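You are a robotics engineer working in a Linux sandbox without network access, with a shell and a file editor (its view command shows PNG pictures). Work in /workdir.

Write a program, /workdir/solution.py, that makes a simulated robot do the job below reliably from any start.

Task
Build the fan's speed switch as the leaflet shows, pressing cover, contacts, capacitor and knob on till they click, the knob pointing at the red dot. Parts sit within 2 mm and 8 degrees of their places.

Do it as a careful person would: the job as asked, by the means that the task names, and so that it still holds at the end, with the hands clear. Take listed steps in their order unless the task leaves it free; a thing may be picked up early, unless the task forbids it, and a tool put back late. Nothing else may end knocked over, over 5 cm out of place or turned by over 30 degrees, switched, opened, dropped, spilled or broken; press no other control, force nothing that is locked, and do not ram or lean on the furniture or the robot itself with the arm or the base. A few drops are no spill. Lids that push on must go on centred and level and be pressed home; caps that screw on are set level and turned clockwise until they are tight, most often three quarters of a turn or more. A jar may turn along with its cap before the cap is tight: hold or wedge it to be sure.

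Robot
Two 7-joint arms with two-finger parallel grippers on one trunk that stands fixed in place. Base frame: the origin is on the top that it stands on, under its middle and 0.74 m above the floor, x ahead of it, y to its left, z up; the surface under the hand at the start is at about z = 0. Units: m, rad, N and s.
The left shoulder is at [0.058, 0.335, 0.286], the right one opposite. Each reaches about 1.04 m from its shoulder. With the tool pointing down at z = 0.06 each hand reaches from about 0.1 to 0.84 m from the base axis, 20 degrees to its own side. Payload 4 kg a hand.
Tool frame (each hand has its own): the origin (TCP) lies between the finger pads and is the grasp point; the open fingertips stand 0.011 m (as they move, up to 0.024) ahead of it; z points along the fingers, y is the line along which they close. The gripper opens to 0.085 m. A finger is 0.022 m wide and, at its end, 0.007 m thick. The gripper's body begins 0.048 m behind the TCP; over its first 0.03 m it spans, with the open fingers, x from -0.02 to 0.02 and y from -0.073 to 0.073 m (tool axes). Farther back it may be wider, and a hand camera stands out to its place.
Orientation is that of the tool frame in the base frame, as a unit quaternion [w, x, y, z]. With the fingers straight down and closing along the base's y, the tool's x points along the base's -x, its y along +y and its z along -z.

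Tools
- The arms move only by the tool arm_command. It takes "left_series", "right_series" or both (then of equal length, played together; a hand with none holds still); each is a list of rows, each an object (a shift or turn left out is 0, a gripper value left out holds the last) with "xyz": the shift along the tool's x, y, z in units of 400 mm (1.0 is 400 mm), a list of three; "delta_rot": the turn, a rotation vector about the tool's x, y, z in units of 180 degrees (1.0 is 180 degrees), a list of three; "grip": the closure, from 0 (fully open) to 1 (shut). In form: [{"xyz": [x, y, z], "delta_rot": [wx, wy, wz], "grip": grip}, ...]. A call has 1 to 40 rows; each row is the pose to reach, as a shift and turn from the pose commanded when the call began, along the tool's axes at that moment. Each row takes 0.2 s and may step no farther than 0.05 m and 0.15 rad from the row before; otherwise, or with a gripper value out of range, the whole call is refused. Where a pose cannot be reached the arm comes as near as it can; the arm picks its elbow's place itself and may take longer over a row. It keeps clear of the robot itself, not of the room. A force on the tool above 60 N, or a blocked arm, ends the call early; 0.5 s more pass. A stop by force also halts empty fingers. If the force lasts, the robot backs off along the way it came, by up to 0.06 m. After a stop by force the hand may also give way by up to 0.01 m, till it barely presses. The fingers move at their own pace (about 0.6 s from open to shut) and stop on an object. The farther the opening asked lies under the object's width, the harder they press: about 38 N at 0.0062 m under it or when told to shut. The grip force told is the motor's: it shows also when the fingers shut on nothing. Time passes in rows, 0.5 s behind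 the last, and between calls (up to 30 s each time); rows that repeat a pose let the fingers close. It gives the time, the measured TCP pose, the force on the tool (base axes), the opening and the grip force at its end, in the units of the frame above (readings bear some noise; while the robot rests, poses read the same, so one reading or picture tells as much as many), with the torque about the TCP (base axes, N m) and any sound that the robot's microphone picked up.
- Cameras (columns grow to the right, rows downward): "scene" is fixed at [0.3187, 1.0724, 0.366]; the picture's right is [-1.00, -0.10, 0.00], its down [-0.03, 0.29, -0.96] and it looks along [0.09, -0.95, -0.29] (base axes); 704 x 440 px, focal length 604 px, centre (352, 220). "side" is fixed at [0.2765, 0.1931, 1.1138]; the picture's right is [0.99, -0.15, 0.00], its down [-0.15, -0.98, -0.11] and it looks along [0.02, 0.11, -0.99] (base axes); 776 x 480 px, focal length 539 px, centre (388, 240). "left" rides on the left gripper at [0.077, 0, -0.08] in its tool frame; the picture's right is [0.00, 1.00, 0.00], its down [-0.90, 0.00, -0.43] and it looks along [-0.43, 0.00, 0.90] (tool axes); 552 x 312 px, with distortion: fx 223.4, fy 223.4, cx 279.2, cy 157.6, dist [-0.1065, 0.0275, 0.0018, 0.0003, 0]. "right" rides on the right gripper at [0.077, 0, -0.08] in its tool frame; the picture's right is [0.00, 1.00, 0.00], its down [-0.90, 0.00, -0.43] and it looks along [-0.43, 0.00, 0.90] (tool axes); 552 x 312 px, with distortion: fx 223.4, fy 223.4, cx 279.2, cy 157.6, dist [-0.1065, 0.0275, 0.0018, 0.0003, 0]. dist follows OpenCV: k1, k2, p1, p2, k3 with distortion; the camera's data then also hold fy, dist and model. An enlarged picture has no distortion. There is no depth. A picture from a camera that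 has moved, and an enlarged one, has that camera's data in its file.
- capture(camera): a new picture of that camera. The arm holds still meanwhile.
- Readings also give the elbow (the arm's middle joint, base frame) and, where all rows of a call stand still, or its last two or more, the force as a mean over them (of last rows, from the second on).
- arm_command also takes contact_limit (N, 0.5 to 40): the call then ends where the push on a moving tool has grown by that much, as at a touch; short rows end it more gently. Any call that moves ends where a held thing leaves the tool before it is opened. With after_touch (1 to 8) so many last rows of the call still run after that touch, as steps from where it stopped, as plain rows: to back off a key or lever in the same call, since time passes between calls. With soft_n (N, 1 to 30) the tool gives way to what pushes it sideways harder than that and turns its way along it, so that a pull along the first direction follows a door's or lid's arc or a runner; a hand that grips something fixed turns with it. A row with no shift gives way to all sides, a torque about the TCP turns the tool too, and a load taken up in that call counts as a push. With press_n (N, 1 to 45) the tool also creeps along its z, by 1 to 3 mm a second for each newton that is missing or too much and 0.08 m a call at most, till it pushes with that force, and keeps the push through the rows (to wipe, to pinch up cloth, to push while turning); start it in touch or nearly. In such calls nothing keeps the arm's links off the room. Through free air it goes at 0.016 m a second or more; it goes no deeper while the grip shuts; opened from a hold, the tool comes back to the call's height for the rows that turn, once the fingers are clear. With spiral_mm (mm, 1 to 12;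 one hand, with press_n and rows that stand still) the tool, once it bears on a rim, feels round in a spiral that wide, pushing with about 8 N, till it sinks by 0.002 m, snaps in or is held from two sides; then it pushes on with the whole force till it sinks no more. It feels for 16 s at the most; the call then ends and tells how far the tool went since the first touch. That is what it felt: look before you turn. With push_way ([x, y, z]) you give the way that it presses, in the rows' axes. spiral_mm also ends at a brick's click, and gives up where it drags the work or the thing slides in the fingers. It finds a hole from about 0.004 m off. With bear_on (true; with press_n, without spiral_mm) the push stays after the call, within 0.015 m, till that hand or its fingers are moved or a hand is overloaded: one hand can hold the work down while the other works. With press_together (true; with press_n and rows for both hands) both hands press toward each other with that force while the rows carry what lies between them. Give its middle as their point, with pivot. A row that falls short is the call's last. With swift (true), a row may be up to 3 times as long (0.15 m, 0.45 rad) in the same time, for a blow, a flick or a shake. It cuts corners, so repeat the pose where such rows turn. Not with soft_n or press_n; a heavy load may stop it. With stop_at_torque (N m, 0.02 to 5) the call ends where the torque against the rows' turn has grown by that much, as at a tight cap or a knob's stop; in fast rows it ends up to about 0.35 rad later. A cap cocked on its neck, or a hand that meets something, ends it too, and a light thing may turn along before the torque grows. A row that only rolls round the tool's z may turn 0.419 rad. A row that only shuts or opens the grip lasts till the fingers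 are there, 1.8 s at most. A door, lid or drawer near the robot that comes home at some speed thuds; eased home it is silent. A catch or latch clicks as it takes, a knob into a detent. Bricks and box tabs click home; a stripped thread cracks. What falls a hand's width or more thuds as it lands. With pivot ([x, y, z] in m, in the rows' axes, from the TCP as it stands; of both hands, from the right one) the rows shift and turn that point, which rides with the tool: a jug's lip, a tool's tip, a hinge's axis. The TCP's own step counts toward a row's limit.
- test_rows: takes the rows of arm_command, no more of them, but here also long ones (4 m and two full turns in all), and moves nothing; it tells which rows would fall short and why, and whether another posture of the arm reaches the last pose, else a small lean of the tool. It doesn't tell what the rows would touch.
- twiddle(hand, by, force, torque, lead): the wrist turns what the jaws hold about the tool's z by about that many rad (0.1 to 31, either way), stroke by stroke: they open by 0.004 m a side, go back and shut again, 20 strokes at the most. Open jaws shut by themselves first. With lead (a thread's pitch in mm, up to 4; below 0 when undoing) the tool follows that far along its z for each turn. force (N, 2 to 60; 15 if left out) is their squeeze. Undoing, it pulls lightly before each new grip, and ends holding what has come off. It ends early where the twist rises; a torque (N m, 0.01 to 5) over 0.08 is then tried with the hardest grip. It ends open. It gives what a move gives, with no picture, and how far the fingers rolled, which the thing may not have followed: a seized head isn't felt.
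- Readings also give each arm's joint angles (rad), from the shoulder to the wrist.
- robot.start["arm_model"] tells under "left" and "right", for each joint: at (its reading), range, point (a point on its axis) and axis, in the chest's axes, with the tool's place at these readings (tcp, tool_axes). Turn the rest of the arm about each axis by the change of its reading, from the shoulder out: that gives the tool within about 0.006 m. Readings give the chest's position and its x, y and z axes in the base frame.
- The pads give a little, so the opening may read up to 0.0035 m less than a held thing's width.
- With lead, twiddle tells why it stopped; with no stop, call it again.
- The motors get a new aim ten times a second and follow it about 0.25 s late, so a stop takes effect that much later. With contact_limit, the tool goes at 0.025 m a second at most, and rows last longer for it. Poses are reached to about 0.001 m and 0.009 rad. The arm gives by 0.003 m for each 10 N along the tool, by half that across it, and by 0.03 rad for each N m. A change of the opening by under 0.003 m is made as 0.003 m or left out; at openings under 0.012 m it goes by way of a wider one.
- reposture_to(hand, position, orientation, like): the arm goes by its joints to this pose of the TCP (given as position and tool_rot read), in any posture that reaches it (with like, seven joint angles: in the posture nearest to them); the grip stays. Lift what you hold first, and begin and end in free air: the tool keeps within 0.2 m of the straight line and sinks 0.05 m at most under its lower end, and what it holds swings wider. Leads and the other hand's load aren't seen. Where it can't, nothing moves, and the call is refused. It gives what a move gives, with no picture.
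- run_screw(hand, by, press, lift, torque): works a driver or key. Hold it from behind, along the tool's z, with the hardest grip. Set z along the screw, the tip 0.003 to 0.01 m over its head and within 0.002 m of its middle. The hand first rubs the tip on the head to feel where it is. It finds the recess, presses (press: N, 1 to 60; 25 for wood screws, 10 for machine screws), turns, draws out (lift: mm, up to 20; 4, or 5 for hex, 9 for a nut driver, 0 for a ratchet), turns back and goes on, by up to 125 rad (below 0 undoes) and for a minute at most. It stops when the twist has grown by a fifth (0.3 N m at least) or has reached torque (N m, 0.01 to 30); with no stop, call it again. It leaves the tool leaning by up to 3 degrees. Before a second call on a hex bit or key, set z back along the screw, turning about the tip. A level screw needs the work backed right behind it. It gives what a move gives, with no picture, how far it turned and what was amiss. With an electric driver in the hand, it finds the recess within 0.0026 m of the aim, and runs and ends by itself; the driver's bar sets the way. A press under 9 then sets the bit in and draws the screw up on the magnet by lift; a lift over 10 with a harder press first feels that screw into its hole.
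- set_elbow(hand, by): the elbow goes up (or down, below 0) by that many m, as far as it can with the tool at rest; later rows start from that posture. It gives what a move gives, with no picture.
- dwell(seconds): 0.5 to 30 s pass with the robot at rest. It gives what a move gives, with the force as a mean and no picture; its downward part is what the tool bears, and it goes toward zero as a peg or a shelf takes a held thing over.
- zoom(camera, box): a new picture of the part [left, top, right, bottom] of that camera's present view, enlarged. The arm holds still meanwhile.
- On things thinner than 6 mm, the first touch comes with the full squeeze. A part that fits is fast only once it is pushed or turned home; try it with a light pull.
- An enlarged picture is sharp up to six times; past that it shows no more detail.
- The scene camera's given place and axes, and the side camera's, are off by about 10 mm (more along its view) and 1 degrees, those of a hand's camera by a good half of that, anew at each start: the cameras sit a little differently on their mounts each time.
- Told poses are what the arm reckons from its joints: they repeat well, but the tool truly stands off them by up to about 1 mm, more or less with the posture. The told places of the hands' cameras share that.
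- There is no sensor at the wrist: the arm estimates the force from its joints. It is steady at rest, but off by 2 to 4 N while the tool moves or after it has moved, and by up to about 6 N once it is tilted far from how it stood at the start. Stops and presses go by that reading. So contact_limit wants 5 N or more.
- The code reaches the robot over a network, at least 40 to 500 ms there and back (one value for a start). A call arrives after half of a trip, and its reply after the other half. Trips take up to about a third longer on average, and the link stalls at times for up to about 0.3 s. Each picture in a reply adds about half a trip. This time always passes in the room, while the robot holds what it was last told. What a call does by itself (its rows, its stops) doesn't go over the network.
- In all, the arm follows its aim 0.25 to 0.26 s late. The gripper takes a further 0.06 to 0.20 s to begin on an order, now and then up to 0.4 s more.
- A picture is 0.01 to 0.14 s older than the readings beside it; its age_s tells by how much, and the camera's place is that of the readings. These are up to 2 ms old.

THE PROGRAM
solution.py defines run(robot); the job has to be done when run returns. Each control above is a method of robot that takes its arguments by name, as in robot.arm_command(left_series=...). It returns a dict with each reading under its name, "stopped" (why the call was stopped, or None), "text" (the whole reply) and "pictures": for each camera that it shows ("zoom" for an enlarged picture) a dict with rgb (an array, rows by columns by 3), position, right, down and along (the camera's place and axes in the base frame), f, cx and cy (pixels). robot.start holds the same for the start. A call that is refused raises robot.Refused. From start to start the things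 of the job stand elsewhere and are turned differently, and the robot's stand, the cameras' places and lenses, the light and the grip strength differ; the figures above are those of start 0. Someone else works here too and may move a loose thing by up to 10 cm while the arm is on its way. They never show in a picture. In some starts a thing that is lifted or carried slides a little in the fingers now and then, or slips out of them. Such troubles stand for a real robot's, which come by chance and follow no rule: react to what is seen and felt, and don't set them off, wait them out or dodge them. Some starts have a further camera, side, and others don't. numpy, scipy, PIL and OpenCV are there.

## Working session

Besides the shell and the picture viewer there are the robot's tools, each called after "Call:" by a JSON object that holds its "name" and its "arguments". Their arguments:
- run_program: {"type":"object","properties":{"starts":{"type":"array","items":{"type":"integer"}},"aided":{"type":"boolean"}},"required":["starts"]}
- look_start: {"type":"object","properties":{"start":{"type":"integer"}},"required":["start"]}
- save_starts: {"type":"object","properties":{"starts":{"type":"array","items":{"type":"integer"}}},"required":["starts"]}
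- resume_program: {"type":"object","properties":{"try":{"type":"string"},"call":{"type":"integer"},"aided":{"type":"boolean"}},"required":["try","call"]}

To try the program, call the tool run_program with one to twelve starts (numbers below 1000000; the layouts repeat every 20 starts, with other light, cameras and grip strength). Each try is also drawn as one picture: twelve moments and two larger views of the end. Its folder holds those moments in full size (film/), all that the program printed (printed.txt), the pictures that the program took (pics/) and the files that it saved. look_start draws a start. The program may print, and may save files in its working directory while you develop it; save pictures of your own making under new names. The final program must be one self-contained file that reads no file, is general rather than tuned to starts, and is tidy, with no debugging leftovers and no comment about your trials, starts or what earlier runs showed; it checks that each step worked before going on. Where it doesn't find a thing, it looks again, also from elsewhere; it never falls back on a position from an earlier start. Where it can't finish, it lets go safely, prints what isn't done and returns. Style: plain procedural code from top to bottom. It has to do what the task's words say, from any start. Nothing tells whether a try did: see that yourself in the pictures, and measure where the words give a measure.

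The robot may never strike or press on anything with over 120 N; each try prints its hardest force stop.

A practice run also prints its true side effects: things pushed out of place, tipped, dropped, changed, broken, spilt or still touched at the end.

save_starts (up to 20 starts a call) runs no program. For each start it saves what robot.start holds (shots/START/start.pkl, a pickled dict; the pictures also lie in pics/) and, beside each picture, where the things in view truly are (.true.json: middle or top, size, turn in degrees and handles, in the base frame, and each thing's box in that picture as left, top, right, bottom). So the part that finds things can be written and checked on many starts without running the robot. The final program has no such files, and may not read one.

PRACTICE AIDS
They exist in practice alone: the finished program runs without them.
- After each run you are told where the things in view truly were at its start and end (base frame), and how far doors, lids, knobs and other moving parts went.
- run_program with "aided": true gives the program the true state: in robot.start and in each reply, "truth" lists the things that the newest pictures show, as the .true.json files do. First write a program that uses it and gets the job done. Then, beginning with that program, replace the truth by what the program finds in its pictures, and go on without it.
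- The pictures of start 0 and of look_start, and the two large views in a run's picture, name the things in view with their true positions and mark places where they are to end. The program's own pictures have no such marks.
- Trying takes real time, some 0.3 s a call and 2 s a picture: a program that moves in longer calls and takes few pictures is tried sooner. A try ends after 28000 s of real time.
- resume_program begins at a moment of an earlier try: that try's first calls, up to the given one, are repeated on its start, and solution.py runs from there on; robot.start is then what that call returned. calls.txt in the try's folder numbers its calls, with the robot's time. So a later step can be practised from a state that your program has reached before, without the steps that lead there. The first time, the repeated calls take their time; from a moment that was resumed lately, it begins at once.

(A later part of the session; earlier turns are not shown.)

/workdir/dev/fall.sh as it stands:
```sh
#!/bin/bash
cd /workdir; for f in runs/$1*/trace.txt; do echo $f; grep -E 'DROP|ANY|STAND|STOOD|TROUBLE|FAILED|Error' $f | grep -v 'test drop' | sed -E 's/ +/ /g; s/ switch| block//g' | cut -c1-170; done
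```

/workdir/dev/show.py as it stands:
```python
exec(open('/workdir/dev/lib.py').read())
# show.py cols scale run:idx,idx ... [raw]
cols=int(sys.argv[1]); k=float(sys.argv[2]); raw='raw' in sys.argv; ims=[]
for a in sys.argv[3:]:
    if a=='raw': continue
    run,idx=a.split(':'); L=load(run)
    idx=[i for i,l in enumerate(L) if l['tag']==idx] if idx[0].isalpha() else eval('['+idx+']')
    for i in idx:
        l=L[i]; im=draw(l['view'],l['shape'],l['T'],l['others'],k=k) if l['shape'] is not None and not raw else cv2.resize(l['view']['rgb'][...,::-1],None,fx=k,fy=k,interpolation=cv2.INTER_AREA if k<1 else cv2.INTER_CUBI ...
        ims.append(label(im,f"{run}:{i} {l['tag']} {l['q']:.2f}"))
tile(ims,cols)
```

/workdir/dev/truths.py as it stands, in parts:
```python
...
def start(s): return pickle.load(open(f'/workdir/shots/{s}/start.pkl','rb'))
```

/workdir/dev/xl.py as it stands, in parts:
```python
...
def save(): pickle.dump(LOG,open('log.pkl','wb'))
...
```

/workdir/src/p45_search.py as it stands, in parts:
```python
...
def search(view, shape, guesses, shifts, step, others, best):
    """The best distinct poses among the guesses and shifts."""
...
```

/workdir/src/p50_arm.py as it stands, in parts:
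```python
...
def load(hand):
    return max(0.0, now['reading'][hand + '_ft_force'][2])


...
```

```bash
cd /workdir; dev/fall.sh 043 | cut -c1-150 | head -120
```

```text
runs/043_start502/trace.txt
DROP red key []
DROP white key [('white key', [0.485, 0.339, 0.013], 96)]
 ANY [59, 60, 61] white key q 0.77 tilt 96 at [485.4 339.5 12.5] place [487.1 340.5 3.5] TRUE [-0.4 -0.5 0.5] 96
 STAND white key tilt 96
!!! TROUBLE stand_up the fingers met something on their way down to the fallen white key
 ANY [63, 64, 65] white key q 0.80 tilt 96 at [484.3 339.1 12.4] place [486. 341.5 3.5] TRUE [ 0.7 -0.1 0.6] 96
 STAND white key tilt 96
!!! TROUBLE stand_up the fingers met something on their way down to the fallen white key
 ANY [67, 68, 69] white key q 0.79 tilt 97 at [484.5 339. 12.4] place [485.6 342.1 3.5] TRUE [ 0.5 -0. 0.6] 96
 STAND white key tilt 97
!!! TROUBLE stand_up the fingers met something on their way down to the fallen white key
 ANY [71, 72, 73] white key q 0.81 tilt 96 at [484.4 339.4 12.5] place [485.8 341.9 3.5] TRUE [ 0.6 -0.4 0.5] 96
 STAND white key tilt 96
!!! TROUBLE stand_up the fingers met something on their way down to the fallen white key
 ANY [75, 76, 77] white key q 0.80 tilt 96 at [484.7 339.3 12.6] place [485.9 342. 3.5] TRUE [ 0.3 -0.3 0.4] 96
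 STAND white key tilt 96
!!! TROUBLE stand_up the fingers met something on their way down to the fallen white key
 ANY [79, 80, 81] white key q 0.78 tilt 97 at [484.2 339.4 12.2] place [485.8 341.8 3.5] TRUE [ 0.8 -0.4 0.8] 96
 STAND white key tilt 97
!!! TROUBLE stand_up the fingers met something on their way down to the fallen white key
 ANY [83, 84, 85] white key q 0.80 tilt 96 at [484.5 339.3 12.6] place [485.9 342.1 3.5] TRUE [ 0.5 -0.3 0.4] 96
 STAND white key tilt 96
!!! TROUBLE stand_up the fingers met something on their way down to the fallen white key
!!! TROUBLE do_step the white key could not be found or fitted
FAILED white key
DROP yellow key [('white key', [0.486, 0.341, 0.013], 96)]
DROP blue key [('white key', [0.486, 0.341, 0.013], 96), ('blue key', [0.388, 0.338, 0.009], 96)]
 ANY [99, 100, 101] blue key q 0.71 tilt 96 at [388.4 337.9 8.2] place [389.3 336.9 0. ] TRUE [-0.4 0.1 0.8] 96
 STAND blue key tilt 96
 STOOD ([0.428, 0.335, 0.013], 0)
!!! TROUBLE pick_up the fingers met something on their way down to the blue key
!!! TROUBLE pick_up the fingers met something on their way down to the blue key
!!! TROUBLE pick_up the fingers met something on their way down to the blue key
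!!! TROUBLE pick_up the fingers met something on their way down to the blue key
!!! TROUBLE pick_up the fingers met something on their way down to the blue key
!!! TROUBLE pick_up the fingers met something on their way down to the blue key
!!! TROUBLE do_step the blue key could not be found or fitted
FAILED blue key
DROP contact [('white key', [0.486, 0.341, 0.013], 96), ('contact', [0.153, 0.029, 0.011], 90)]
 ANY [126, 127, 128] contact q 0.58 tilt 93 at [153.9 28.1 11.1] place [157.5 28.6 3.5] TRUE [-0.9 0.9 -0.1] 90
 STAND contact tilt 93
 STOOD ([0.507, 0.312, 0.016], 0)
DROP contact [('white key', [0.486, 0.341, 0.013], 96), ('contact', [0.493, 0.309, 0.01], 90)]
 ANY [141, 142, 143] contact q 0.40 tilt 97 at [493.9 309.9 11.8] place [494.7 309.3 3.5] TRUE [-0.9 -0.9 -1.8] 90
!!! TROUBLE do_step the contact could not be found or fitted
FAILED contact
DROP capacitor [('white key', [0.486, 0.341, 0.013], 96), ('contact', [0.493, 0.309, 0.01], 90), ('capacitor', [0.39, 0.12, 0.034], 90)]
 ANY [172, 173, 174] capacitor q 0.71 tilt 91 at [391.4 119.7 33.1] place [385.3 119.8 24. ] TRUE [-1.4 0.3 0.9] 90
 STAND capacitor tilt 91
 STOOD ([0.215, 0.114, 0.019], 0)
 ANY [176, 177, 178] capacitor q 0.62 tilt 1 at [216.1 113.1 17.2] place [214.2 105.5 3.5] TRUE [-1.1 0.9 1.8] 0
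DROP knob [('white key', [0.486, 0.341, 0.013], 96), ('contact', [0.493, 0.309, 0.01], 90)]
runs/043_start514/trace.txt
DROP spring []
 ANY [23, 24, 25] spring q 0.62 tilt 171 at [229.5 341.6 8.4] place [228.5 340.5 3.5] TRUE [-0.5 -0.6 2.6] 0
DROP spring [('key spring', [0.213, 0.234, 0.006], 90)]
 ANY [36, 37, 38] spring q 0.47 tilt 150 at [213.1 233.1 6.4] place [217.6 234.3 0. ] TRUE [-0.1 0.9 -0.4] 90
 ANY [39, 40, 41] spring q 0.21 tilt 76 at [165.1 220.1 14. ] place [149.1 225. 0. ] TRUE [47.9 13.9 -8. ] 90
 ANY [42, 43, 44] spring q 0.44 tilt 102 at [201.1 90.8 30.6] place [215.8 76. 24. ] TRUE [-59.1 76.2 0.4] 0
!!! TROUBLE sight_part the spring is not where it was
!!! TROUBLE pick_up the fingers met something on their way down to the spring
 ANY [65, 66, 67] spring q 0.18 tilt 167 at [155.3 276.7 15. ] place [151.3 293.5 3.5] TRUE [ 57.7 -42.7 -9. ] 90
!!! TROUBLE sight_part the spring is not where it was
 ANY [71, 72, 73] spring q 0.53 tilt 120 at [189.1 143.8 13.5] place [178.7 143.9 3.5] TRUE [-46.1 -1.8 17.5] 0
 STAND spring tilt 60
!!! TROUBLE stand_up the fingers met something on their way down to the fallen spring
 ANY [75, 76, 77] spring q 0.62 tilt 85 at [213.2 233.9 5.3] place [213.4 238.2 0. ] TRUE [-0.2 0.1 0.7] 90
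 STAND spring tilt 85
!!! TROUBLE stand_up the fingers met something on their way down to the fallen spring
 ANY [79, 80, 81] spring q 0.23 tilt 89 at [ 92.4 289.2 14.8] place [ 74.7 293.8 0. ] TRUE [ 49.6 -122.2 16.2] 0
 ANY [82, 83, 84] spring q 0.54 tilt 100 at [213.4 234.3 5.5] place [213.6 237.8 0. ] TRUE [-0.4 -0.3 0.5] 90
 STAND spring tilt 80
!!! TROUBLE stand_up the fingers met something on their way down to the fallen spring
 ANY [86, 87, 88] spring q 0.25 tilt 135 at [155. 274. 12.4] place [150.6 288.4 3.5] TRUE [ 58. -40. -6.4] 90
!!! TROUBLE sight_part the spring is not where it was
 ANY [92, 93, 94] spring q 0.59 tilt 88 at [213.4 233.8 5.2] place [217.5 234.7 0. ] TRUE [-0.4 0.2 0.8] 90
 STAND spring tilt 88
!!! TROUBLE stand_up the fingers met something on their way down to the fallen spring
!!! TROUBLE do_step the spring could not be found or fitted
FAILED spring
DROP red key [('key spring', [0.213, 0.234, 0.006], 90), ('red key', [0.301, 0.336, 0.013], 96)]
 ANY [98, 99, 100] red key q 0.65 tilt 95 at [302.6 336.4 11.9] place [303.3 335.9 3.5] TRUE [-1.6 -0.4 1.1] 96
 STAND red key tilt 95
 STOOD ([0.223, 0.394, 0.017], 96)
 ANY [102, 103, 104] red key q 0.85 tilt 96 at [223.6 393.9 16.8] place [223.1 391.9 3.5] TRUE [-0.6 0.1 0.2] 96
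 STAND red key tilt 96
!!! TROUBLE stand_up the fingers met something on their way down to the fallen red key
 ANY [106, 107, 108] red key q 0.74 tilt 96 at [224. 393.8 17. ] place [224.7 393.8 3.5] TRUE [-1. 0.2 0. ] 96
 STAND red key tilt 96
 STOOD ([0.191, 0.433, 0.017], 0)
!!! TROUBLE sight_held the red key is not to be made out in the fingers
!!! TROUBLE sight_held the red key is not to be made out in the fingers
!!! TROUBLE sight_held the red key is not to be made out in the fingers
!!! TROUBLE sight_held the red key is not to be made out in the fingers
!!! TROUBLE do_step the red key could not be found or fitted
FAILED red key
DROP white key [('key spring', [0.213, 0.234, 0.006], 90)]
DROP yellow key [('key spring', [0.177, 0.231, 0.006], 90), ('yellow key', [0.199, 0.245, 0.013], 99)]
 ANY [142, 143, 144] yellow key q 0.48 tilt 99 at [199.8 245.6 15. ] place [199.7 246.1 3.5] TRUE [-0.8 -0.6 -2. ] 99
!!! TROUBLE do_step the yellow key could not be found or fitted
FAILED yellow key
DROP blue key [('key spring', [0.177, 0.231, 0.006], 90), ('yellow key', [0.199, 0.245, 0.013], 99), ('blue key', [0.158, 0.118, 0.049], 91)]
!!! TROUBLE ask arm_command was refused: row 2 steps farther than a row can; nothing moved
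!!! TROUBLE do_step the blue key could not be found or fitted
FAILED blue key
!!! TROUBLE set_in the cover does not go in
!!! TROUBLE set_in the cover does not go in
!!! TROUBLE set_in the cover does not go in
!!! TROUBLE set_in the cover does not go in
!!! TROUBLE set_in the cover does not go in
!!! TROUBLE set_in the cover does not go in
!!! TROUBLE set_in the cover does not go in
!!! TROUBLE set_in the cover does not go in
!!! TROUBLE do_step the cover could not be found or fitted
FAILED cover
DROP contact [('key spring', [0.177, 0.231, 0.006], 90), ('yellow key', [0.199, 0.245, 0.013], 99), ('blue key', [0.161, 0.122, 0.04], 83), ('latch ba
 ANY [231, 232, 233] contact q 0.23 tilt 135 at [ 51.9 -24.3 19.6] place [60.7 -6.9 0. ] TRUE [109.1 -44.7 -3.6] 0
!!! TROUBLE sight_part the contact is not where it was
!!! TROUBLE sight_part the contact is not where it was
```

```bash
cd /workdir; python - <<'E'
import pickle,glob
s=pickle.load(open(sorted(glob.glob('shots/*/start.pkl'))[0],'rb'))
for h in ('left','right'):
    print(h,s['arm_model'][h])
E
f=runs/043_start502/trace.txt; n=$(grep -n "STAND white" $f | head -1 | cut -d: -f1); sed -n "$((n)),$((n+9))p" $f | cut -c1-300; n=$(grep -n "STAND blue" $f | head -1 | cut -d: -f1); sed -n "$((n)),$((n+32))p" $f | cut -c1-260
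```

```text
left {'at': [-0.38519, 0.37734, 0.3646, 1.56957, -0.14032, 1.22033, -2.36702], 'range': [[-3.05433, 3.05433], [-2.19911, 2.19911], [-3.05433, 3.05433], [0.03491, 2.53073], [-3.05433, 3.05433], [-2.04204, 2.04204], [-3.05433, 3.05433]], 'point': [[0.06, 0.33, -0.1283], [0.058, 0.335, 0.0], [0.1274, 0.37, 0.1956], [0.2034, 0.3944, 0.3904], [0.3476, 0.5266, 0.318], [0.4188, 0.5961, 0.2817], [0.419, 0.596, 0.1142]], 'axis': [[0.0, 0.0, -1.0], [-0.3758, 0.9267, 0.0], [0.3414, 0.1385, 0.9297], [-0.6583, 0.7412, 0.1314], [0.6713, 0.657, -0.343], [-0.6994, 0.7147, 0.0001], [0.0002, 0.0003, -1.0]], 'slides': [False, False, False, False, False, False, False], 'tcp': [0.419, 0.5961, -0.0278], 'tool_axes': [[-1.0, 0.0, -0.0002], [0.0, 1.0, 0.0003], [0.0002, 0.0003, -1.0]]}
right {'at': [-2.13925, -0.821, -1.23133, 1.95791, -0.76358, 1.53938, -2.06595], 'range': [[-3.05433, 3.05433], [-2.19911, 2.19911], [-3.05433, 3.05433], [0.03491, 2.53073], [-3.05433, 3.05433], [-2.04204, 2.04204], [-3.05433, 3.05433]], 'point': [[0.06, -0.33, -0.1283], [0.0555, -0.3271, 0.0], [0.133, -0.1939, 0.1434], [0.2199, -0.0619, 0.2824], [0.3226, -0.243, 0.2714], [0.373, -0.3361, 0.268], [0.3734, -0.3359, 0.1006]], 'axis': [[0.0, 0.0, 1.0], [0.8427, -0.5384, 0.0], [-0.394, -0.6167, -0.6815], [0.6266, 0.3623, -0.6901], [-0.4739, 0.88, 0.0316], [0.8805, 0.4741, 0.0016], [-0.0013, -0.001, 1.0]], 'slides': [False, False, False, False, False, False, False], 'tcp': [0.3736, -0.3357, -0.0415], 'tool_axes': [[-1.0, 0.0012, -0.0013], [0.0012, 1.0, 0.001], [0.0013, 0.001, -1.0]]}
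  STAND white key tilt 96
  choose stand_up left cost 18.1 gap 37 lean [ 0.54 -0.82] rolls [1.23 0.34] 15.0s
    send l stand_up 6 gap 0.0370  to [479.6 355.  106.3] err [ 0.  -0.9  0.3] F [-1.2, 1.1, -0.4] op 0.0372 el [0.229 0.252 0.663] 0.06 q7 -1.758  t 360.3
    send l stand_up 6 gap 0.0370  to [473.1 340.8 103.1] err [-0.4  0.4  0. ] F [-0.4, 0.5, 1.1] op 0.0372 el [0.203 0.098 0.607] 0.17 q7 -1.649  t 362.4
   set_elbow 0.09999999999999998 [0.552, 0.518, 0.253, 2.435, -1.089, -0.463, -0.367] [0.2419, 0.225, 0.6509] None 366.4
    send l stand_up 6 gap 0.0370  to [466.9 327.4 100. ] err [-0.1  0.3  0. ] F [-0.2, 1.4, 0.9] op 0.0372 el [0.379 0.261 0.551] 0.13 q7 -0.047  t 369.4
   set_elbow 0.09999999999999998 [0.232, 0.897, -0.555, 2.527, -1.213, -1.443, -0.049] [0.379, 0.2609, 0.5511] None 370.6
    send l stand_up 18  {'contact_limit': 8} to [466.9 327.4  25. ] err [-0.  -0.4 34.8] F [-0.7, 0.5, 0.6] op 0.0372 el [0.412 0.24  0.498] 0.14 q7 -0.155 ["stopped in row 12 (left hand): the force on the tool changed by as much as was asked; the commanded pose now lies on the row's line, as far al
!!! TROUBLE stand_up the fingers met something on their way down to the fallen white key
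    send l lift_clear 6   to [466.9 327.4 100. ] err [-0.9 -0.2 -0.7] F [-0.4, -0.9, 0.0] op 0.0372 el [0.381 0.257 0.548] 0.14 q7 -0.054  t 376.2
  STAND blue key tilt 96
  choose stand_up left cost 3.8 gap 37 lean [-0.19 -0.24] rolls [ 2.22 -1.36] 16.5s
    send l stand_up 4 gap 0.0370  to [380.7 343.9 100. ] err [-0.2  0.3 -0.4] F [0.9, 0.4, 1.2] op 0.0376 el [0.167 0.485 0.662] 0.12 q7 0.328  t 978.6
   set_elbow 0.09999999999999998 [-0.857, 0.438, -0.745, 2.386, -2.841, -0.237, 0.545] [0.1689, 0.467, 0.669] None 980.4
    send l stand_up 17  {'contact_limit': 8} to [380.7 343.9  29.9] err [0.7 0.2 0. ] F [1.0, 0.7, 1.4] op 0.0376 el [0.263 0.459 0.631] 0.07 q7 0.407  t 984.7
    send l stand_up 2 gap 0.0000  to [380.7 343.9  29.9] err [0.5 0.1 0.1] F [1.0, 0.8, 1.6] op 0.0248 el [0.263 0.459 0.631] 0.07 q7 0.407  t 986.2
    send l put_back 11   to [412.3 356.7 105.9] err [ 0.5 -0.1  0.1] F [0.8, -0.2, 0.5] op 0.0248 el [0.151 0.536 0.642] 0.15 q7 0.777  t 989.4
   set_elbow 0.09999999999999998 [-1.089, 0.552, -0.892, 2.403, -2.625, -0.087, 1.082] [0.1529, 0.525, 0.6471] None 991.4
    send l put_back 11   to [450.9 378.9 105.9] err [-0.1 -0.1 -0.1] F [0.7, 1.2, 1.3] op 0.0248 el [0.172 0.566 0.616] 0.11 q7 2.023  t 994.8
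   set_elbow 0.09999999999999998 [-0.923, 0.616, -0.326, 2.461, -1.916, 0.583, 1.887] [0.2008, 0.526, 0.6299] None 996.6
    send l put_back 11   to [461.6 374.1 105.9] err [3.2 2.  1.5] F [-0.1, 1.4, -0.4] op 0.0248 el [0.45  0.383 0.435] 0.25 q7 3.067  t 1000.5
   set_elbow 0.10000000000000003 [-0.112, 1.194, 1.061, 2.531, -1.777, 2.053, 3.065] [0.4499, 0.3829, 0.4359] None 1001.8
    send l put_back 19  {'contact_limit': 8} to [461.6 374.1  31.2] err [ 4.   2.  76.2] F [-0.6, 1.2, -0.4] op 0.0248 el [0.45  0.382 0.436] 0.25 q7 3.063  t 1002.9
    send l let_go 2 gap 0.0328  to [461.6 374.1  31.2] err [ 3.9  1.9 76.2] F [-0.5, 0.7, -0.1] op 0.0328 el [0.45  0.381 0.436] 0.25 q7 3.07  t 1004.7
    send l lift_clear 8   to [461.6 374.1 100. ] err [ 7.5  5.  76. ] F [1.9, 1.6, 0.6] op 0.0328 el [0.36  0.38  0.577] 0.19 q7 2.913  t 1007.3
  STOOD ([0.428, 0.335, 0.013], 0)
    send l go_over 13 gap 0.0850  to [461.6 344.1 170. ] err [ 0.   0.1 -0.1] F [0.8, 0.7, 1.6] op 0.0853 el [0.268 0.123 0.588] 0.21 q7 2.311  t 1012.1
   set_elbow 0.09999999999999998 [0.244, 0.394, 0.382, 1.869, -0.182, 0.918, 1.676] [0.221, 0.296, 0.6732] None 1015.2
  mosaic#102 [461.6 374.1  31.2]
  parts [('blue key', [429.6, 335.8, 0.0], 111, 0.77)] 1.0s
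  odd truth [('white switch key', [0.486, 0.341, 0.013], [0.002, 0.024], 32.0, 96)]
  choose pick_up left cost 0.9 gap 37 lean [ 0. -0.] rolls [1.93 1.03] 2.3s
    send l pick_up 10 gap 0.0370  to [451.  341.4 146.9] err [-0.5 -0.5  0. ] F [0.7, 0.0, 0.4] op 0.0372 el [0.231 0.261 0.664] 0.07 q7 0.707  t 1024.1
   set_elbow 0.09999999999999998 [0.302, 0.419, 0.454, 1.941, -0.248, 0.84, 0.614] [0.228, 0.2843, 0.6691] None 1025.8
    send l pick_up 10 gap 0.0370  to [440.3 338.6 123.4] err [-0.2 -0.2 -0.1] F [1.0, -0.2, 0.4] op 0.0372 el [0.24  0.24  0.655] 0.09 q7 -0.332  t 1028.8
   set_elbow 0.09999999999999998 [0.01, 0.422, 0.044, 2.002, -0.023, 0.716, -0.763] [0.2331, 0.334, 0.669] None 1031.2
    send l pick_up 10 gap 0.0370  to [429.6 335.8 100. ] err [-0.2  0.3  0.1] F [2.2, 1.1, 0.3] op 0.0372 el [0.248 0.291 0.661] 0.04 q7 -1.656  t 1034.2
  locate#103 sight_part blue key q 0.77 d [-0.5 -0.4 -0.   0.1 -0.1 -9.4] 0.1s
    send l pick_up 17  {'contact_limit': 10} to [429.  336.1  34. ] err [ 0.   0.1 12.7] F [-0.3, 0.9, 2.5] op 0.0372 el [0.291 0.296 0.636] 0.04 q7 -1.606 ["stopped in row 16 (left hand): the force on the tool changed by as much as was asked; the commanded po
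!!! TROUBLE pick_up the fingers met something on their way down to the blue key
    send l lift_clear 7   to [429.  336.1 100. ] err [0.1 0.  0.2] F [0.0, 1.3, 1.3] op 0.0372 el [0.246 0.292 0.661] 0.04 q7 -1.665  t 1041.3
    send l go_over 4 gap 0.0850  to [429.6 365.8 170. ] err [-0.9  0.   0.5] F [1.0, 0.7, 0.6] op 0.0853 el [0.197 0.298 0.683] 0.04 q7 -1.906  t 1043.9
  mosaic#104 [429.6 335.8   0. ]
```

```bash
cd /workdir; f=runs/043_start514/trace.txt; n=$(grep -n "not to be made out" $f | head -1 | cut -d: -f1); sed -n "$((n-22)),$((n+2))p" $f | cut -c1-230; python dev/show.py 2 0.8 043_start514:110,111,112,113
```

```text
    send l let_go 2 gap 0.0239  to [190.9 438.6  45.1] err [ 0.2 -0.5 -0.3] F [1.0, -0.3, 1.7] op 0.024 el [0.233 0.495 0.632] 0.07 q7 0.236  t 1113.5
    send l lift_clear 7   to [190.9 438.6 100. ] err [-0.2 -0.1 -0.1] F [0.1, -0.8, 1.0] op 0.024 el [0.194 0.436 0.67 ] 0.06 q7 0.03  t 1115.6
  STOOD ([0.191, 0.433, 0.017], 0)
    send l go_over 7 gap 0.0850  to [190.9 468.6 170. ] err [ 0.1 -0.4 -0.5] F [0.4, 0.1, 1.4] op 0.0848 el [0.024 0.328 0.705] 0.02 q7 -0.85  t 1119.1
  mosaic#109 [190.9 438.6  45.1]
  parts [('red key', [191.4, 433.4, 3.5], -180, 0.83), ('blue key', [253.9, 384.2, 3.5], 88, 0.83), ('white key', [255.6, 428.9, 3.5], 89, 0.65)] 2.2s
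  odd truth [('key spring', [0.213, 0.234, 0.006], [-0.002, 0.014], -172.0, 90)]
    send l park 7   to [ 92.5 598.  200. ] err [-0.  -0.7  0.2] F [-1.1, -0.1, 1.1] op 0.0848 el [0.078 0.352 0.706] 0.02 q7 -0.679  t 1125.0
   reposture_to  [-1.33, 0.054, 0.133, 2.192, -0.009, 0.895, -0.752] [0.06, 0.354, 0.706] None 1128.2
  choose pick_up right cost 15.7 gap 37 lean [0.24 0.  ] rolls [-1.38  0.18] 6.7s
    send r pick_up 10 gap 0.0370  to [ 268.3 -141.1  166.2] err [-0.7  0.7 -0.4] F [-0.4, -1.4, -0.3] op 0.0369 el [ 0.113 -0.316  0.703] 0.02 q7 0.798  t 1131.1
    send r pick_up 10 gap 0.0370  to [227.4 161.1 131. ] err [ 1.2  0.5 -0.1] F [-0.8, -0.9, -0.8] op 0.0369 el [ 0.173 -0.125  0.635] 0.03 q7 -0.412  t 1133.8
    send r pick_up 10 gap 0.0370  to [191.4 427.7 100. ] err [0.9 0.1 0. ] F [-1.4, 0.2, 0.2] op 0.0369 el [0.132 0.05  0.451] 0.00 q7 -1.33  t 1136.7
  locate#110 sight_part red key q 0.80 d [ 0.5 -0.2  0.  -0.1  0.1  3.6] 0.1s
    send r pick_up 16  {'contact_limit': 10} to [190.9 427.9  39.9] err [ 1.   0.  -0.7] F [-2.4, 0.0, 1.1] op 0.0369 el [0.133 0.059 0.429] 0.00 q7 -1.319  t 1140.9
  locate#111 sight_part red key q 0.82 d [ 0.3  0.1 -0.2 -0.1 -0.   0.5] 0.1s
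    send r pick_up 2 gap 0.0000  to [190.9 427.9  39.9] err [1.3 0.4 0.9] F [-1.0, 0.9, 1.2] op 0.0264 el [0.133 0.059 0.43 ] 0.00 q7 -1.319  t 1142.7
    send r hover 10   to [250.  330.2 111. ] err [ 0.4 -1.  -0.5] F [-2.9, -1.0, 0.0] op 0.0264 el [0.169 0.    0.523] 0.01 q7 -0.771  t 1145.4
    send r hover 10   to [143.2 168.4 111. ] err [0.5 0.5 0.1] F [-0.7, -1.1, 0.2] op 0.0264 el [ 0.15  -0.081  0.613] 0.05 q7 0.019  t 1148.1
  locate#112 sight_foot FITTINGS q 0.76 d [-0.5 -0.5  0.   0.1  0.2 -0.2] 0.1s
    send r hover 8  {'contact_limit': 10} to [142.7 169.   87.8] err [-0.2 -0.1 -0.2] F [-0.4, 0.2, 2.3] op 0.0264 el [ 0.152 -0.069  0.603] 0.05 q7 0.007  t 1150.7
  locate#113 hold_in q 0.28
!!! TROUBLE sight_held the red key is not to be made out in the fingers
  hold [0. 0. 0.] [0. 0. 0.] TRUE [-0.8  0.5  3.5] 12
    send r lift_clear 4   to [142.7 169.  108.6] err [0.2 0.3 0.7] F [-1.0, -0.3, 0.7] op 0.0264 el [ 0.15  -0.08   0.612] 0.05 q7 0.014  t 1152.7
```

View /workdir/dev/m.png

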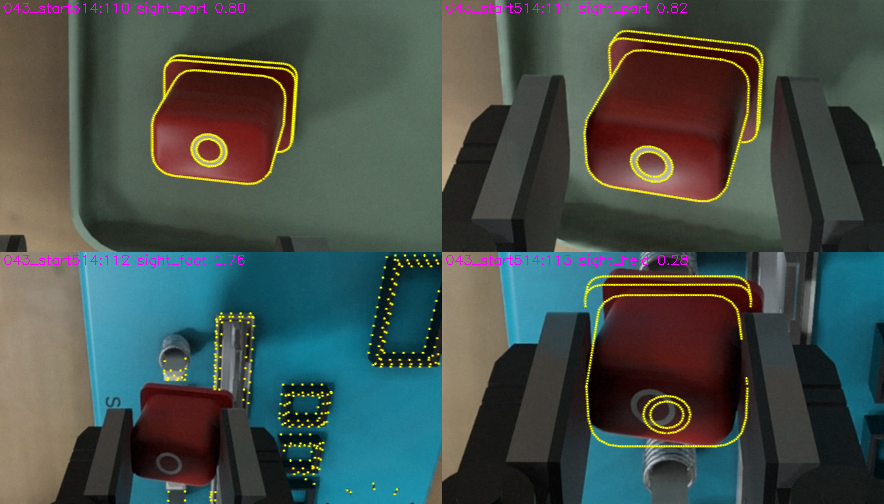

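```bash
cd /workdir; python - <<'E'
import glob,re,collections
c=collections.Counter()
for f in sorted(glob.glob('runs/0[23][0-9]_*/trace.txt')):
    kind=None; L=open(f).read().split('\n')
    for i,l in enumerate(L):
        if l.startswith('====='): kind=' '.join(l.split()[2:-4])
        m=re.search(r'choose pick_up (\w+) cost ([\d.]+) gap \d+ lean \[(.*?)\]',l)
        if m:
            lean=[float(x) for x in m[3].split()]; n=round((lean[0]**2+lean[1]**2)**.5,2)
            c['all']+=1
            if n>0.01:
                pure=min(abs(n-k*0.11) for k in range(6))<0.006
                c['pitch' if pure else 'slant']+=1
                if not pure:
                    nxt=[x for x in L[i:i+40] if 'hold_in' in x or x.startswith('  hold')][:2]
                    print(f[5:-10],kind,m[1],m[2],n,[re.sub(' +',' ',x)[:90] for x in nxt])
print(c)
E
cat src/p40_fit.py src/p45_search.py
```

```text
024_start401 spring left 6.7 0.34 [' locate#18 hold_in spring q 0.59 d [ 0.6 0.5 -0.2 1.5 -0. 0.6] 0.0s', ' locate#19 hold_in spring q 0.66 d [ 3.5 0.4 -0.3 -9.9 -313.7 -1.1] 0.1s']
024_start401 spring left 4.1 0.12 [' locate#34 hold_in spring q 0.72 d [-0.7 0.1 0.1 1.9 0.1 0.7] 0.0s', ' locate#35 hold_in spring q 0.64 d [ 1.8 0. -0.2 -0.6 -185.7 -0.1] 0.1s']
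024_start414 spring right 4.3 0.12 [' locate#35 hold_in spring q 0.53 d [ 0.6 -0.3 -0.1 -15.5 0. 1.1] 0.0s', ' locate#36 hold_in spring q 0.58 d [ -2.2 -0.1 0.3 4. 224.1 -0. ] 0.1s']
024_start419 spring right 8.7 0.12 [' locate#50 hold_in spring q 0.61 d [-0.7 -0.5 -0.1 9.9 0.1 0.7] 0.0s', ' locate#51 hold_in spring q 0.63 d [ -2.9 0. -1.3 0.8 268.8 0.7] 0.1s']
025_start421 spring left 4.1 0.12 [' locate#18 hold_in spring q 0.63 d [ 0.2 0.1 -0. -5.4 0.2 0.2] 0.0s', ' locate#19 hold_in spring q 0.64 d [ 2.4 0. -0.1 -10.3 -274.1 -2. ] 0.1s']
025_start424 spring right 4.2 0.12 [' locate#49 hold_in spring q 0.58 d [-0.7 -0.3 -0.1 17. 0. -0.5] 0.0s', ' locate#50 hold_in spring q 0.62 d [ -2.1 -0.2 -0.7 1. 211.4 -0.1] 0.1s']
025_start437 spring left 4.0 0.12 [' locate#18 hold_in spring q 0.64 d [-0.4 0.2 0.1 -6.3 0.5 0.2] 0.0s', ' locate#19 hold_in spring q 0.65 d [ 2.5 0.3 0.6 -5.7 -250.4 -0.4] 0.1s']
026_start421 contact left 1.8 0.4 [' hold [ 1.3 -0.2 0. ] [-7.3 0. -1.5] TRUE [ 1. -0.5 0.3] 0', ' hold [-0. 0.1 -0. ] [-4.8 0.5 -9.2] TRUE [-0.1 0.3 -0.3] 0']
027_start421 contact left 1.0 0.45 [' hold [ 0.1 -0.8 0.4] [ 9.6 -12.7 4.2] TRUE [-0.4 0.2 0.8] 6']
039_start484 spring right 4.2 0.12 [' locate#42 hold_in q 0.67', ' hold [0.1 0.2 0.6] [-10.9 39.4 2.4]']
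039_start497 spring right 4.2 0.12 [' locate#39 hold_in q 0.66', ' hold [-0.6 -0.2 0.5] [-0.5 0.2 0.8]']
Counter({'all': 1007, 'pitch': 139, 'slant': 11})


# ---------------------------------------------------------------- fitting shapes to pictures

def view_of(picture, camera):
    """A picture without distortion, prepared for edge finding, seen from the pose camera."""
    rgb = picture['rgb']
    f, centre = picture['f'], np.array([picture['cx'], picture['cy']]) - 0.5
    if picture.get('dist') is not None:
        K = np.array([[f, 0, centre[0]], [0, picture.get('fy', f), centre[1]], [0, 0, 1]])
        square = np.array([[f, 0, centre[0]], [0, f, centre[1]], [0, 0, 1]])
        rgb = cv2.undistort(rgb, K, np.array(picture['dist'], float), None, square)
    tones = cv2.GaussianBlur(rgb.astype(np.float32), (0, 0), 0.7)
    return {'rgb': rgb, 'tones': tones, 'f': f, 'centre': centre, 'camera': camera,
            'size': np.array(rgb.shape[1::-1])}


def project(view, points):
    """Pixels and depths of points given in the base frame."""
    q = apply(inverse(view['camera']), points)
    depth = np.maximum(q[..., 2], 1e-3)
    return view['centre'] + view['f'] * q[..., :2] / depth[..., None], depth


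def on_plane(view, pixels, z):
    """Where the rays through these pixels meet the level z."""
    xy = (np.asarray(pixels, float) - view['centre']) / view['f']
    rays = np.concatenate([xy, np.ones_like(xy[..., :1])], -1) @ view['camera'][:3, :3].T
    origin = view['camera'][:3, 3]
    return origin + rays * ((z - origin[2]) / np.minimum(rays[..., 2:], -1e-6))


def in_picture(view, pixels, margin=3):
    return ((pixels >= margin) & (pixels <= view['size'] - 1 - margin)).all(-1)


def hidden(view, points, things):
    """Which points lie behind one of the things, each a shape with its pose."""
    pixels, depth = project(view, points)
    covered = np.zeros(len(points), bool)
    if not len(points):
        return covered
    spots = np.c_[pixels, np.ones(len(pixels))].T
    for shape, T in things:
        corners, depths = project(view, apply(T, shape['triangles']))
        u, v = corners[:, 1] - corners[:, 0], corners[:, 2] - corners[:, 0]
        keep = ((u[:, 0] * v[:, 1] - u[:, 1] * v[:, 0] < -0.05) & (depths.min(1) > 0.01)
                & (corners.max(1) > pixels.min(0)).all(1) & (corners.min(1) < pixels.max(0)).all(1))
        if keep.any():
            frames = np.concatenate([corners[keep], np.ones((keep.sum(), 3, 1))], 2).transpose(0, 2, 1)
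            shares = np.linalg.inv(frames) @ spots
            nearness = (shares / depths[keep][:, :, None]).sum(1)
            covered |= ((shares.min(1) > -1e-6) & (nearness * (depth - 0.4 * MM) > 1)).any(0)
    return covered


def balanced(weights, directions):
    """The weights, with more for edges of a rare direction: they alone fix a long part along its length."""
    common = ((directions @ directions.T) ** 2) ** 4 @ weights
    fair = weights / (common + 0.05 * weights.sum()) ** 0.8
    return fair * weights.sum() / max(fair.sum(), 1e-9)


def edge_points(view, shape, T, others=(), count=400):
    """Points along the shape's visible edges, in its own frame: place, direction and weight."""
    eye = apply(inverse(T), view['camera'][:3, 3])
    edges = shape['edges']
    facing = ((eye - edges.mean(1))[:, None] * shape['normals']).sum(2) > 0
    weights = np.where(facing[:, 0] != facing[:, 1], 1.0, shape['creases'] * facing[:, 0])
    ends = project(view, apply(T, edges))[0]
    keep = (weights > 0) & (ends.max(1) > 0).all(1) & (ends.min(1) < view['size']).all(1)
    index = np.flatnonzero(keep)
    lengths = np.minimum(np.linalg.norm(ends[index, 1] - ends[index, 0], axis=1), view['size'][0])
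    reach = np.r_[0, np.cumsum(lengths)]
    spacing = max(reach[-1] / count, 2.0)
    stations = np.arange(spacing / 2, reach[-1], spacing)
    which = np.searchsorted(reach, stations) - 1
    share, index = (stations - reach[which]) / lengths[which], index[which]
    along = edges[index, 1] - edges[index, 0]
    points = edges[index, 0] + share[:, None] * along
    world = apply(T, points)
    seen = in_picture(view, project(view, world)[0]) & ~hidden(view, world, [(shape, T), *others])
    ends, weights = ends[index[seen]], weights[index[seen]]
    return {'at': points[seen], 'along': unit(along[seen]), 'weight': balanced(weights, unit(ends[:, 1] - ends[:, 0]))}


def image_edges(view, points, T):
    """Pixels of the edge points, and the unit normals of the edges there."""
    pixels = project(view, apply(T, points['at']))[0]
    along = unit(project(view, apply(T, points['at'] + 1e-4 * points['along']))[0] - pixels)
    return pixels, np.stack([-along[:, 1], along[:, 0]], 1)


def match_edges(view, pixels, normals, reach):
    """For each point, the offset in pixels to the best edge across it, and that edge's strength (0 to 1)."""
    steps = np.arange(-np.ceil(reach) - 2, np.ceil(reach) + 2.1, 0.5)
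    tangents = np.stack([normals[:, 1], -normals[:, 0]], 1)
    line = pixels[:, None] + steps[None, :, None] * normals[:, None]
    profile = 0
    for side in (-1.5, 0, 1.5):
        spots = (line + side * tangents[:, None]).astype(np.float32)
        profile = profile + cv2.remap(view['tones'], spots, None, cv2.INTER_LINEAR, None, cv2.BORDER_REPLICATE) / 3
    slope = np.linalg.norm(profile[:, 2:] - profile[:, :-2], axis=2)
    before, here, after = slope[:, :-2], slope[:, 1:-1], slope[:, 2:]
    offsets = steps[2:-2] + 0.25 * (before - after) / np.minimum(before - 2 * here + after, -1e-9)
    contrast = here / (profile[:, 2:-2].mean(2) + 40)
    strength = np.where((here >= before) & (here > after), contrast ** 2 / (contrast ** 2 + 0.05 ** 2), 0)
    liking = strength * contrast ** 0.25 * np.exp(-0.5 * (np.clip(offsets, -99, 99) / (0.6 * reach)) ** 2)
    best = np.arange(len(pixels)), liking.argmax(1)
    return np.clip(offsets[best], -reach - 2, reach + 2), strength[best]


def edge_rates(view, points, T, normals):
    """How far each edge point moves across its edge, in pixels, for each of the six nudges of T."""
    M = inverse(view['camera']) @ T
    q = apply(M, points['at'])
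    across = np.c_[normals, -(normals * q[:, :2]).sum(1) / q[:, 2]] * (view['f'] / q[:, 2:]) @ M[:3, :3]
    return np.c_[across, np.cross(points['at'], across)]


def refine(view, shape, T, prior, spread, others=(), reaches=(6, 4, 3, 2, 2, 1.5, 1.5), count=500):
    """Fits T to the picture's edges, held to the pose prior by the six spreads. Gives the pose and its quality."""
    firmness = np.diag(1 / np.square(spread))
    quality = 0.0
    for i, reach in enumerate(reaches):
        if i % 3 == 0:
            points = edge_points(view, shape, T, others, count)
            if len(points['at']) < 12:
                return T, 0.0
        pixels, normals = image_edges(view, points, T)
        offsets, strength = match_edges(view, pixels, normals, reach)
        rates = edge_rates(view, points, T, normals)
        error, step = difference(prior, T), np.zeros(6)
        for _ in range(4):
            misfit = (offsets - rates @ step) / (0.5 * reach)
            weights = points['weight'] * strength / (1 + misfit ** 2) ** 2 * 60 / len(offsets)
            weighted = rates.T * weights
            step = np.linalg.solve(weighted @ rates + firmness, weighted @ offsets - firmness @ error)
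        T = nudged(T, step)
        agree = strength * np.exp(-0.5 * ((offsets - rates @ step) / 1.2) ** 2)
        quality = float((points['weight'] * agree).sum() / points['weight'].sum())
    return T, quality


def edge_field(view, cell):
    """The picture's edges on a grid of cell pixels: strength as length, twice the direction as angle."""
    small = cv2.resize(view['tones'], None, fx=1 / cell, fy=1 / cell, interpolation=cv2.INTER_AREA)
    gx, gy = cv2.Sobel(small, -1, 1, 0, scale=0.125), cv2.Sobel(small, -1, 0, 1, scale=0.125)
    xx, xy, yy = (gx * gx).sum(2), (gx * gy).sum(2), (gy * gy).sum(2)
    contrast = np.sqrt(xx + yy) / (small.mean(2) + 40)
    field = np.dstack([xx - yy, 2 * xy]) * (contrast / (contrast + 0.08) / (xx + yy + 1e-6))[..., None]
    field = np.pad(cv2.GaussianBlur(field, (0, 0), 0.5), ((1, 1), (1, 1), (0, 0)))
    return np.ascontiguousarray(field, np.float32).view(np.complex64)[..., 0]


def edge_scores(view, shape, guesses, shifts, step, others=(), count=200):
    """How well each guessed pose, at each shift (spaced by step), agrees with the picture's edges."""
    depth = project(view, guesses[0][:3, 3] + shifts.mean(0))[1]
    cell = max(1.0, 0.8 * step * view['f'] / depth)
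    field = edge_field(view, cell)
    back = inverse(view['camera'])
    moves = (shifts @ back[:3, :3].T).astype(np.float32)
    scores = np.zeros((len(guesses), len(shifts)))
    for i, T in enumerate(guesses):
        points = edge_points(view, shape, T, others, count)
        if len(points['at']) < 12:
            continue
        normals = image_edges(view, points, T)[1]
        wanted = (points['weight'] * (normals[:, 0] - 1j * normals[:, 1]) ** 2).astype(np.complex64)
        q = apply(back @ T, points['at']).astype(np.float32)
        scale = np.float32(view['f'] / cell) / (q[:, 2] + moves[:, 2:])
        u, v = [np.clip((q[:, k] + moves[:, k:k + 1]) * scale + np.float32((view['centre'][k] + 0.5) / cell + 1),
                        0, field.shape[1 - k] - 1).astype(np.int32) for k in (0, 1)]
        scores[i] = (field[v, u] @ wanted).real / points['weight'].sum()
    return scores


def search(view, shape, guesses, shifts, step, others, best):
    """The best distinct poses among the guesses and shifts."""
    scores = edge_scores(view, shape, guesses, shifts, step, others)
    corners = shape['edges'][::max(1, len(shape['edges']) // 20), 0]
    found = []
    for flat in np.argsort(-scores, axis=None)[:3000]:
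        i, k = divmod(flat, len(shifts))
        T = shifted(guesses[i], shifts[k])
        spots = apply(T, corners)
        if all(np.linalg.norm(spots - other, axis=1).max() > 2.5 * step for _, other in found):
            found.append((T, spots))
            if len(found) == best:
                break
    return [T for T, _ in found]


def grid(first, second, step):
    """Shifts over the rectangle that two vectors and their opposites span."""
    a, b = [np.linspace(-1, 1, 2 * int(np.ceil(np.linalg.norm(v) / step)) + 1) for v in (first, second)]
    return (a[:, None, None] * np.array(first) + b[:, None] * np.array(second)).reshape(-1, 3)


def fits_of(view, shape, guesses, shifts, step, spread, others=(), best=4):
    """The few poses that fit the picture best among the guesses and shifts, each with its quality."""
    first = np.clip(1.3 * step * view['f'] / project(view, guesses[0][:3, 3])[1], 3, 12)
    return [refine(view, shape, T, T, spread, others, np.geomspace(first, 1.5, 6))
            for T in search(view, shape, guesses, shifts, step, others, best)]


def locate(view, shape, guesses, shifts, step, spread, others=()):
    return max(fits_of(view, shape, guesses, shifts, step, spread, others), key=lambda fit: fit[1])
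```

```bash
cd /workdir; python - <<'E'
from PIL import Image
import glob
ims=[]
for r,n,box in (('041_start520','11_608s',None),('041_start520','02_53s',None),('041_start520','04_115s',None)):
    im=Image.open(f'runs/{r}/film/{n}.png'); print(im.size); ims.append(im)
W,H=ims[0].size
crops=[ims[0].crop((int(W*.36),0,int(W*.64),int(H*.5))),ims[1].crop((int(W*.16),0,int(W*.44),int(H*.58))),ims[2].crop((int(W*.2),int(H*.3),int(W*.48),int(H*.9)))]
crops=[c.resize((c.width*5//2,c.height*5//2),Image.LANCZOS) for c in crops]
m=Image.new('RGB',(sum(c.width for c in crops),max(c.height for c in crops)));x=0
for c in crops: m.paste(c,(x,0)); x+=c.width
m.save('dev/m.png')
E
cat dev/t_d6.py dev/lib.py; sed -n 55,72p src/p20_mesh.py
```

```text
(640, 400)
(640, 400)
(640, 400)
exec(open('/workdir/dev/drops.py').read())
cache=pickle.load(open('/workdir/dev/drop_parts.pkl','rb')); ims=[]
k0,k1,res=int(sys.argv[1]),int(sys.argv[2]),float(sys.argv[3])*MM
def coarser(v,c):
    k=min(1,project(v,c)[1]/v['f']/res)
    rgb=cv2.resize(v['rgb'],None,fx=k,fy=k,interpolation=cv2.INTER_AREA)
    return retone({**v,'rgb':rgb,'f':v['f']*k,'centre':(v['centre']+.5)*k-.5,'size':np.array(rgb.shape[1::-1])})
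for n,d in enumerate(drops()):
    if n%k1!=k0 or d['kind'] in('cover','latch bar') or (d['kind'] in KEYS and d['true']['tilt']<3 and n%3): continue
    t=d['true']; setup(d); c=np.array(t['centre']); kind=d['kind']
    now['loose']=[p for p in cache[n] if p['score']>SURE and np.linalg.norm(p['pose'][:2,3]-c[:2])>.015]
    P=[p for p in stray_places(d['view'],kind) if np.linalg.norm((p-c)[:2])<.025]
    if not P: print(n,kind,t['tilt'],'no place'); continue
    t0=time.time(); T,q=any_pose([coarser(v,c) for v in d['views']],kind,P[0])
    cl=[max([q for T,q in now['fits'] if a<=np.degrees(tilt_of(T))<b],default=0) for a,b in((0,35),(35,145),(145,181))]
    print(n,kind,'true',t['tilt'],'found %.0f'%np.degrees(tilt_of(T)),'err',((apply(T,middle_of(kind))-t['centre'])*1e3).round(1),'q %.2f'%q,np.round(cl,2),flush=True)
import glob,pickle,sys,time
sys.path.insert(0,'/workdir/dev')
for _f in sorted(glob.glob('/workdir/src/p*.py')): exec(compile(open(_f).read(),_f,'exec'))
from truths import things,start
np.set_printoptions(precision=3,suppress=True,linewidth=200)
def draw(view,shape,T,others=(),k=1,img=None,col=(0,255,255),count=600):
    if img is None: img=cv2.resize(view['rgb'][...,::-1],None,fx=k,fy=k,interpolation=cv2.INTER_CUBIC)
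    pts=edge_points(view,shape,T,others,count)
    for u in project(view,apply(T,pts['at']))[0]:
        cv2.circle(img,tuple(np.round(((u+.5)*k-.5)*16).astype(int)),9,col,-1,cv2.LINE_AA,4)
    return img
def tile(ims,cols,name='/workdir/dev/m.png'):
    h=max(i.shape[0] for i in ims); w=max(i.shape[1] for i in ims)
    ims=[np.pad(i,((0,h-i.shape[0]),(0,w-i.shape[1]),(0,0))) for i in ims]
    while len(ims)%cols: ims.append(np.zeros_like(ims[0]))
    cv2.imwrite(name,np.vstack([np.hstack(ims[i:i+cols]) for i in range(0,len(ims),cols)]))
def label(im,t):
    im=np.ascontiguousarray(im); cv2.putText(im,str(t),(3,12),0,0.45,(255,0,255),1); return im
def retone(v):
    v['tones']=cv2.GaussianBlur(v['rgb'].astype(np.float32),(0,0),0.7); return v
def load(run):
    L=pickle.load(open(sorted(glob.glob(f'/workdir/runs/{run}/log.pkl') or glob.glob(f'/workdir/runs/{run}*/log.pkl'))[0],'rb'))
    sh=lambda n:FITTINGS if n=='FITTINGS' else FOOT if n=='FOOT' else KINDS[n]['shape']
    for l in L:
        v=l['view']; v['rgb']=cv2.imdecode(v['jpg'],1); retone(v); v['fingers']=(finger_shape(v['opening'],.4),v['tool'])
        l['name']=l['shape']; l['shape']=sh(l['shape']) if l['shape'] else None; l['others']=[v['fingers']]+[(sh(n),P) for n,P in l['others']]
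    return L
NAMES={'blue switch key':'blue key','red switch key':'red key','white switch key':'white key','yellow switch key':'yellow key','capacitor':'capacitor','contact block':'contact','key spring':'spring','latch bar':'latch bar','switch cover':'cover','timer knob':'knob'}
def true_parts(s):
    out=[]
    for k in (s%20,s%20+100,s%20+220,s%20+340):
        for t in things(k):
            if t['name'] in NAMES and not any(np.linalg.norm(T[:2,3]-t['centre'][:2])<.01 for _,T in out): out.append((NAMES[t['name']],upright(*t['centre'][:2],TRAY_FLOOR,np.radians(t['yaw']))))
    return out
def mosaics(pat='01[46]_*'):
    import os
    for d in sorted(glob.glob('/workdir/runs/'+pat)):
        run=os.path.basename(d)
        for i,l in enumerate(load(run)):
            if l['tag']=='mosaic': yield run,i,l
def each(pat,*tags):
    import os
    sh=lambda n:FITTINGS if n=='FITTINGS' else FOOT if n=='FOOT' else KINDS[n]['shape']
    for d in sorted(sum([glob.glob('/workdir/runs/'+p+'/log.pkl') for p in pat.split()],[])):
        run=d.split('/')[-2]
        for i,l in enumerate(pickle.load(open(d,'rb'))):
            if l['tag'] not in tags: continue
            l=dict(l); v=l['view']=dict(l['view']); v['rgb']=cv2.imdecode(v['jpg'],1); retone(v); v['fingers']=(finger_shape(v['opening'],.4),v['tool'])
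            l['name']=l['shape']; l['shape']=sh(l['shape']) if l['shape'] else None; l['others']=[v['fingers']]+[(sh(n),P) for n,P in l['others']]
            yield run,i,l
def tru(l):
    k=l['name']; c=apply(l['T'],(0,0,KINDS[k]['size'][2]/2*MM))
    ts=[t for t in l['truth'] or [] if NAMES.get(t['name'])==k]
    return min(ts,key=lambda t:np.linalg.norm(t['centre']-c)) if ts else None


def finger_reach(opening):
    """How far the fingertips stand ahead of the TCP."""
    return np.sqrt(0.0575 ** 2 - (opening / 2 - 0.0055) ** 2) - 0.033


def finger_shape(opening, grown=0.0):
    tip, gap = finger_reach(opening) / MM, opening / MM / 2
    pieces = []
    for side in (-1, 1):
        pad = ((22, 37.3), (22, 4), (19.6, 1.2), (14, 0))
        pieces.append(solid(*[oblong(w + 2 * grown, 6.6 + 2 * grown, tip - z + grown, y=side * (gap + 3.3))
                              for w, z in pad]))
        back = ((14, 22, 70), (14, 12, 32), (12, 7.2, 26), (12, 7.1, 8.4), (12, 4.9, 4.8))
        pieces.append(solid(*[oblong(w + 2 * grown, t + 2 * grown, tip - z + grown, y=side * (gap + 6.6 + t / 2))
                              for w, t, z in back]))
    return joined(*pieces)
```

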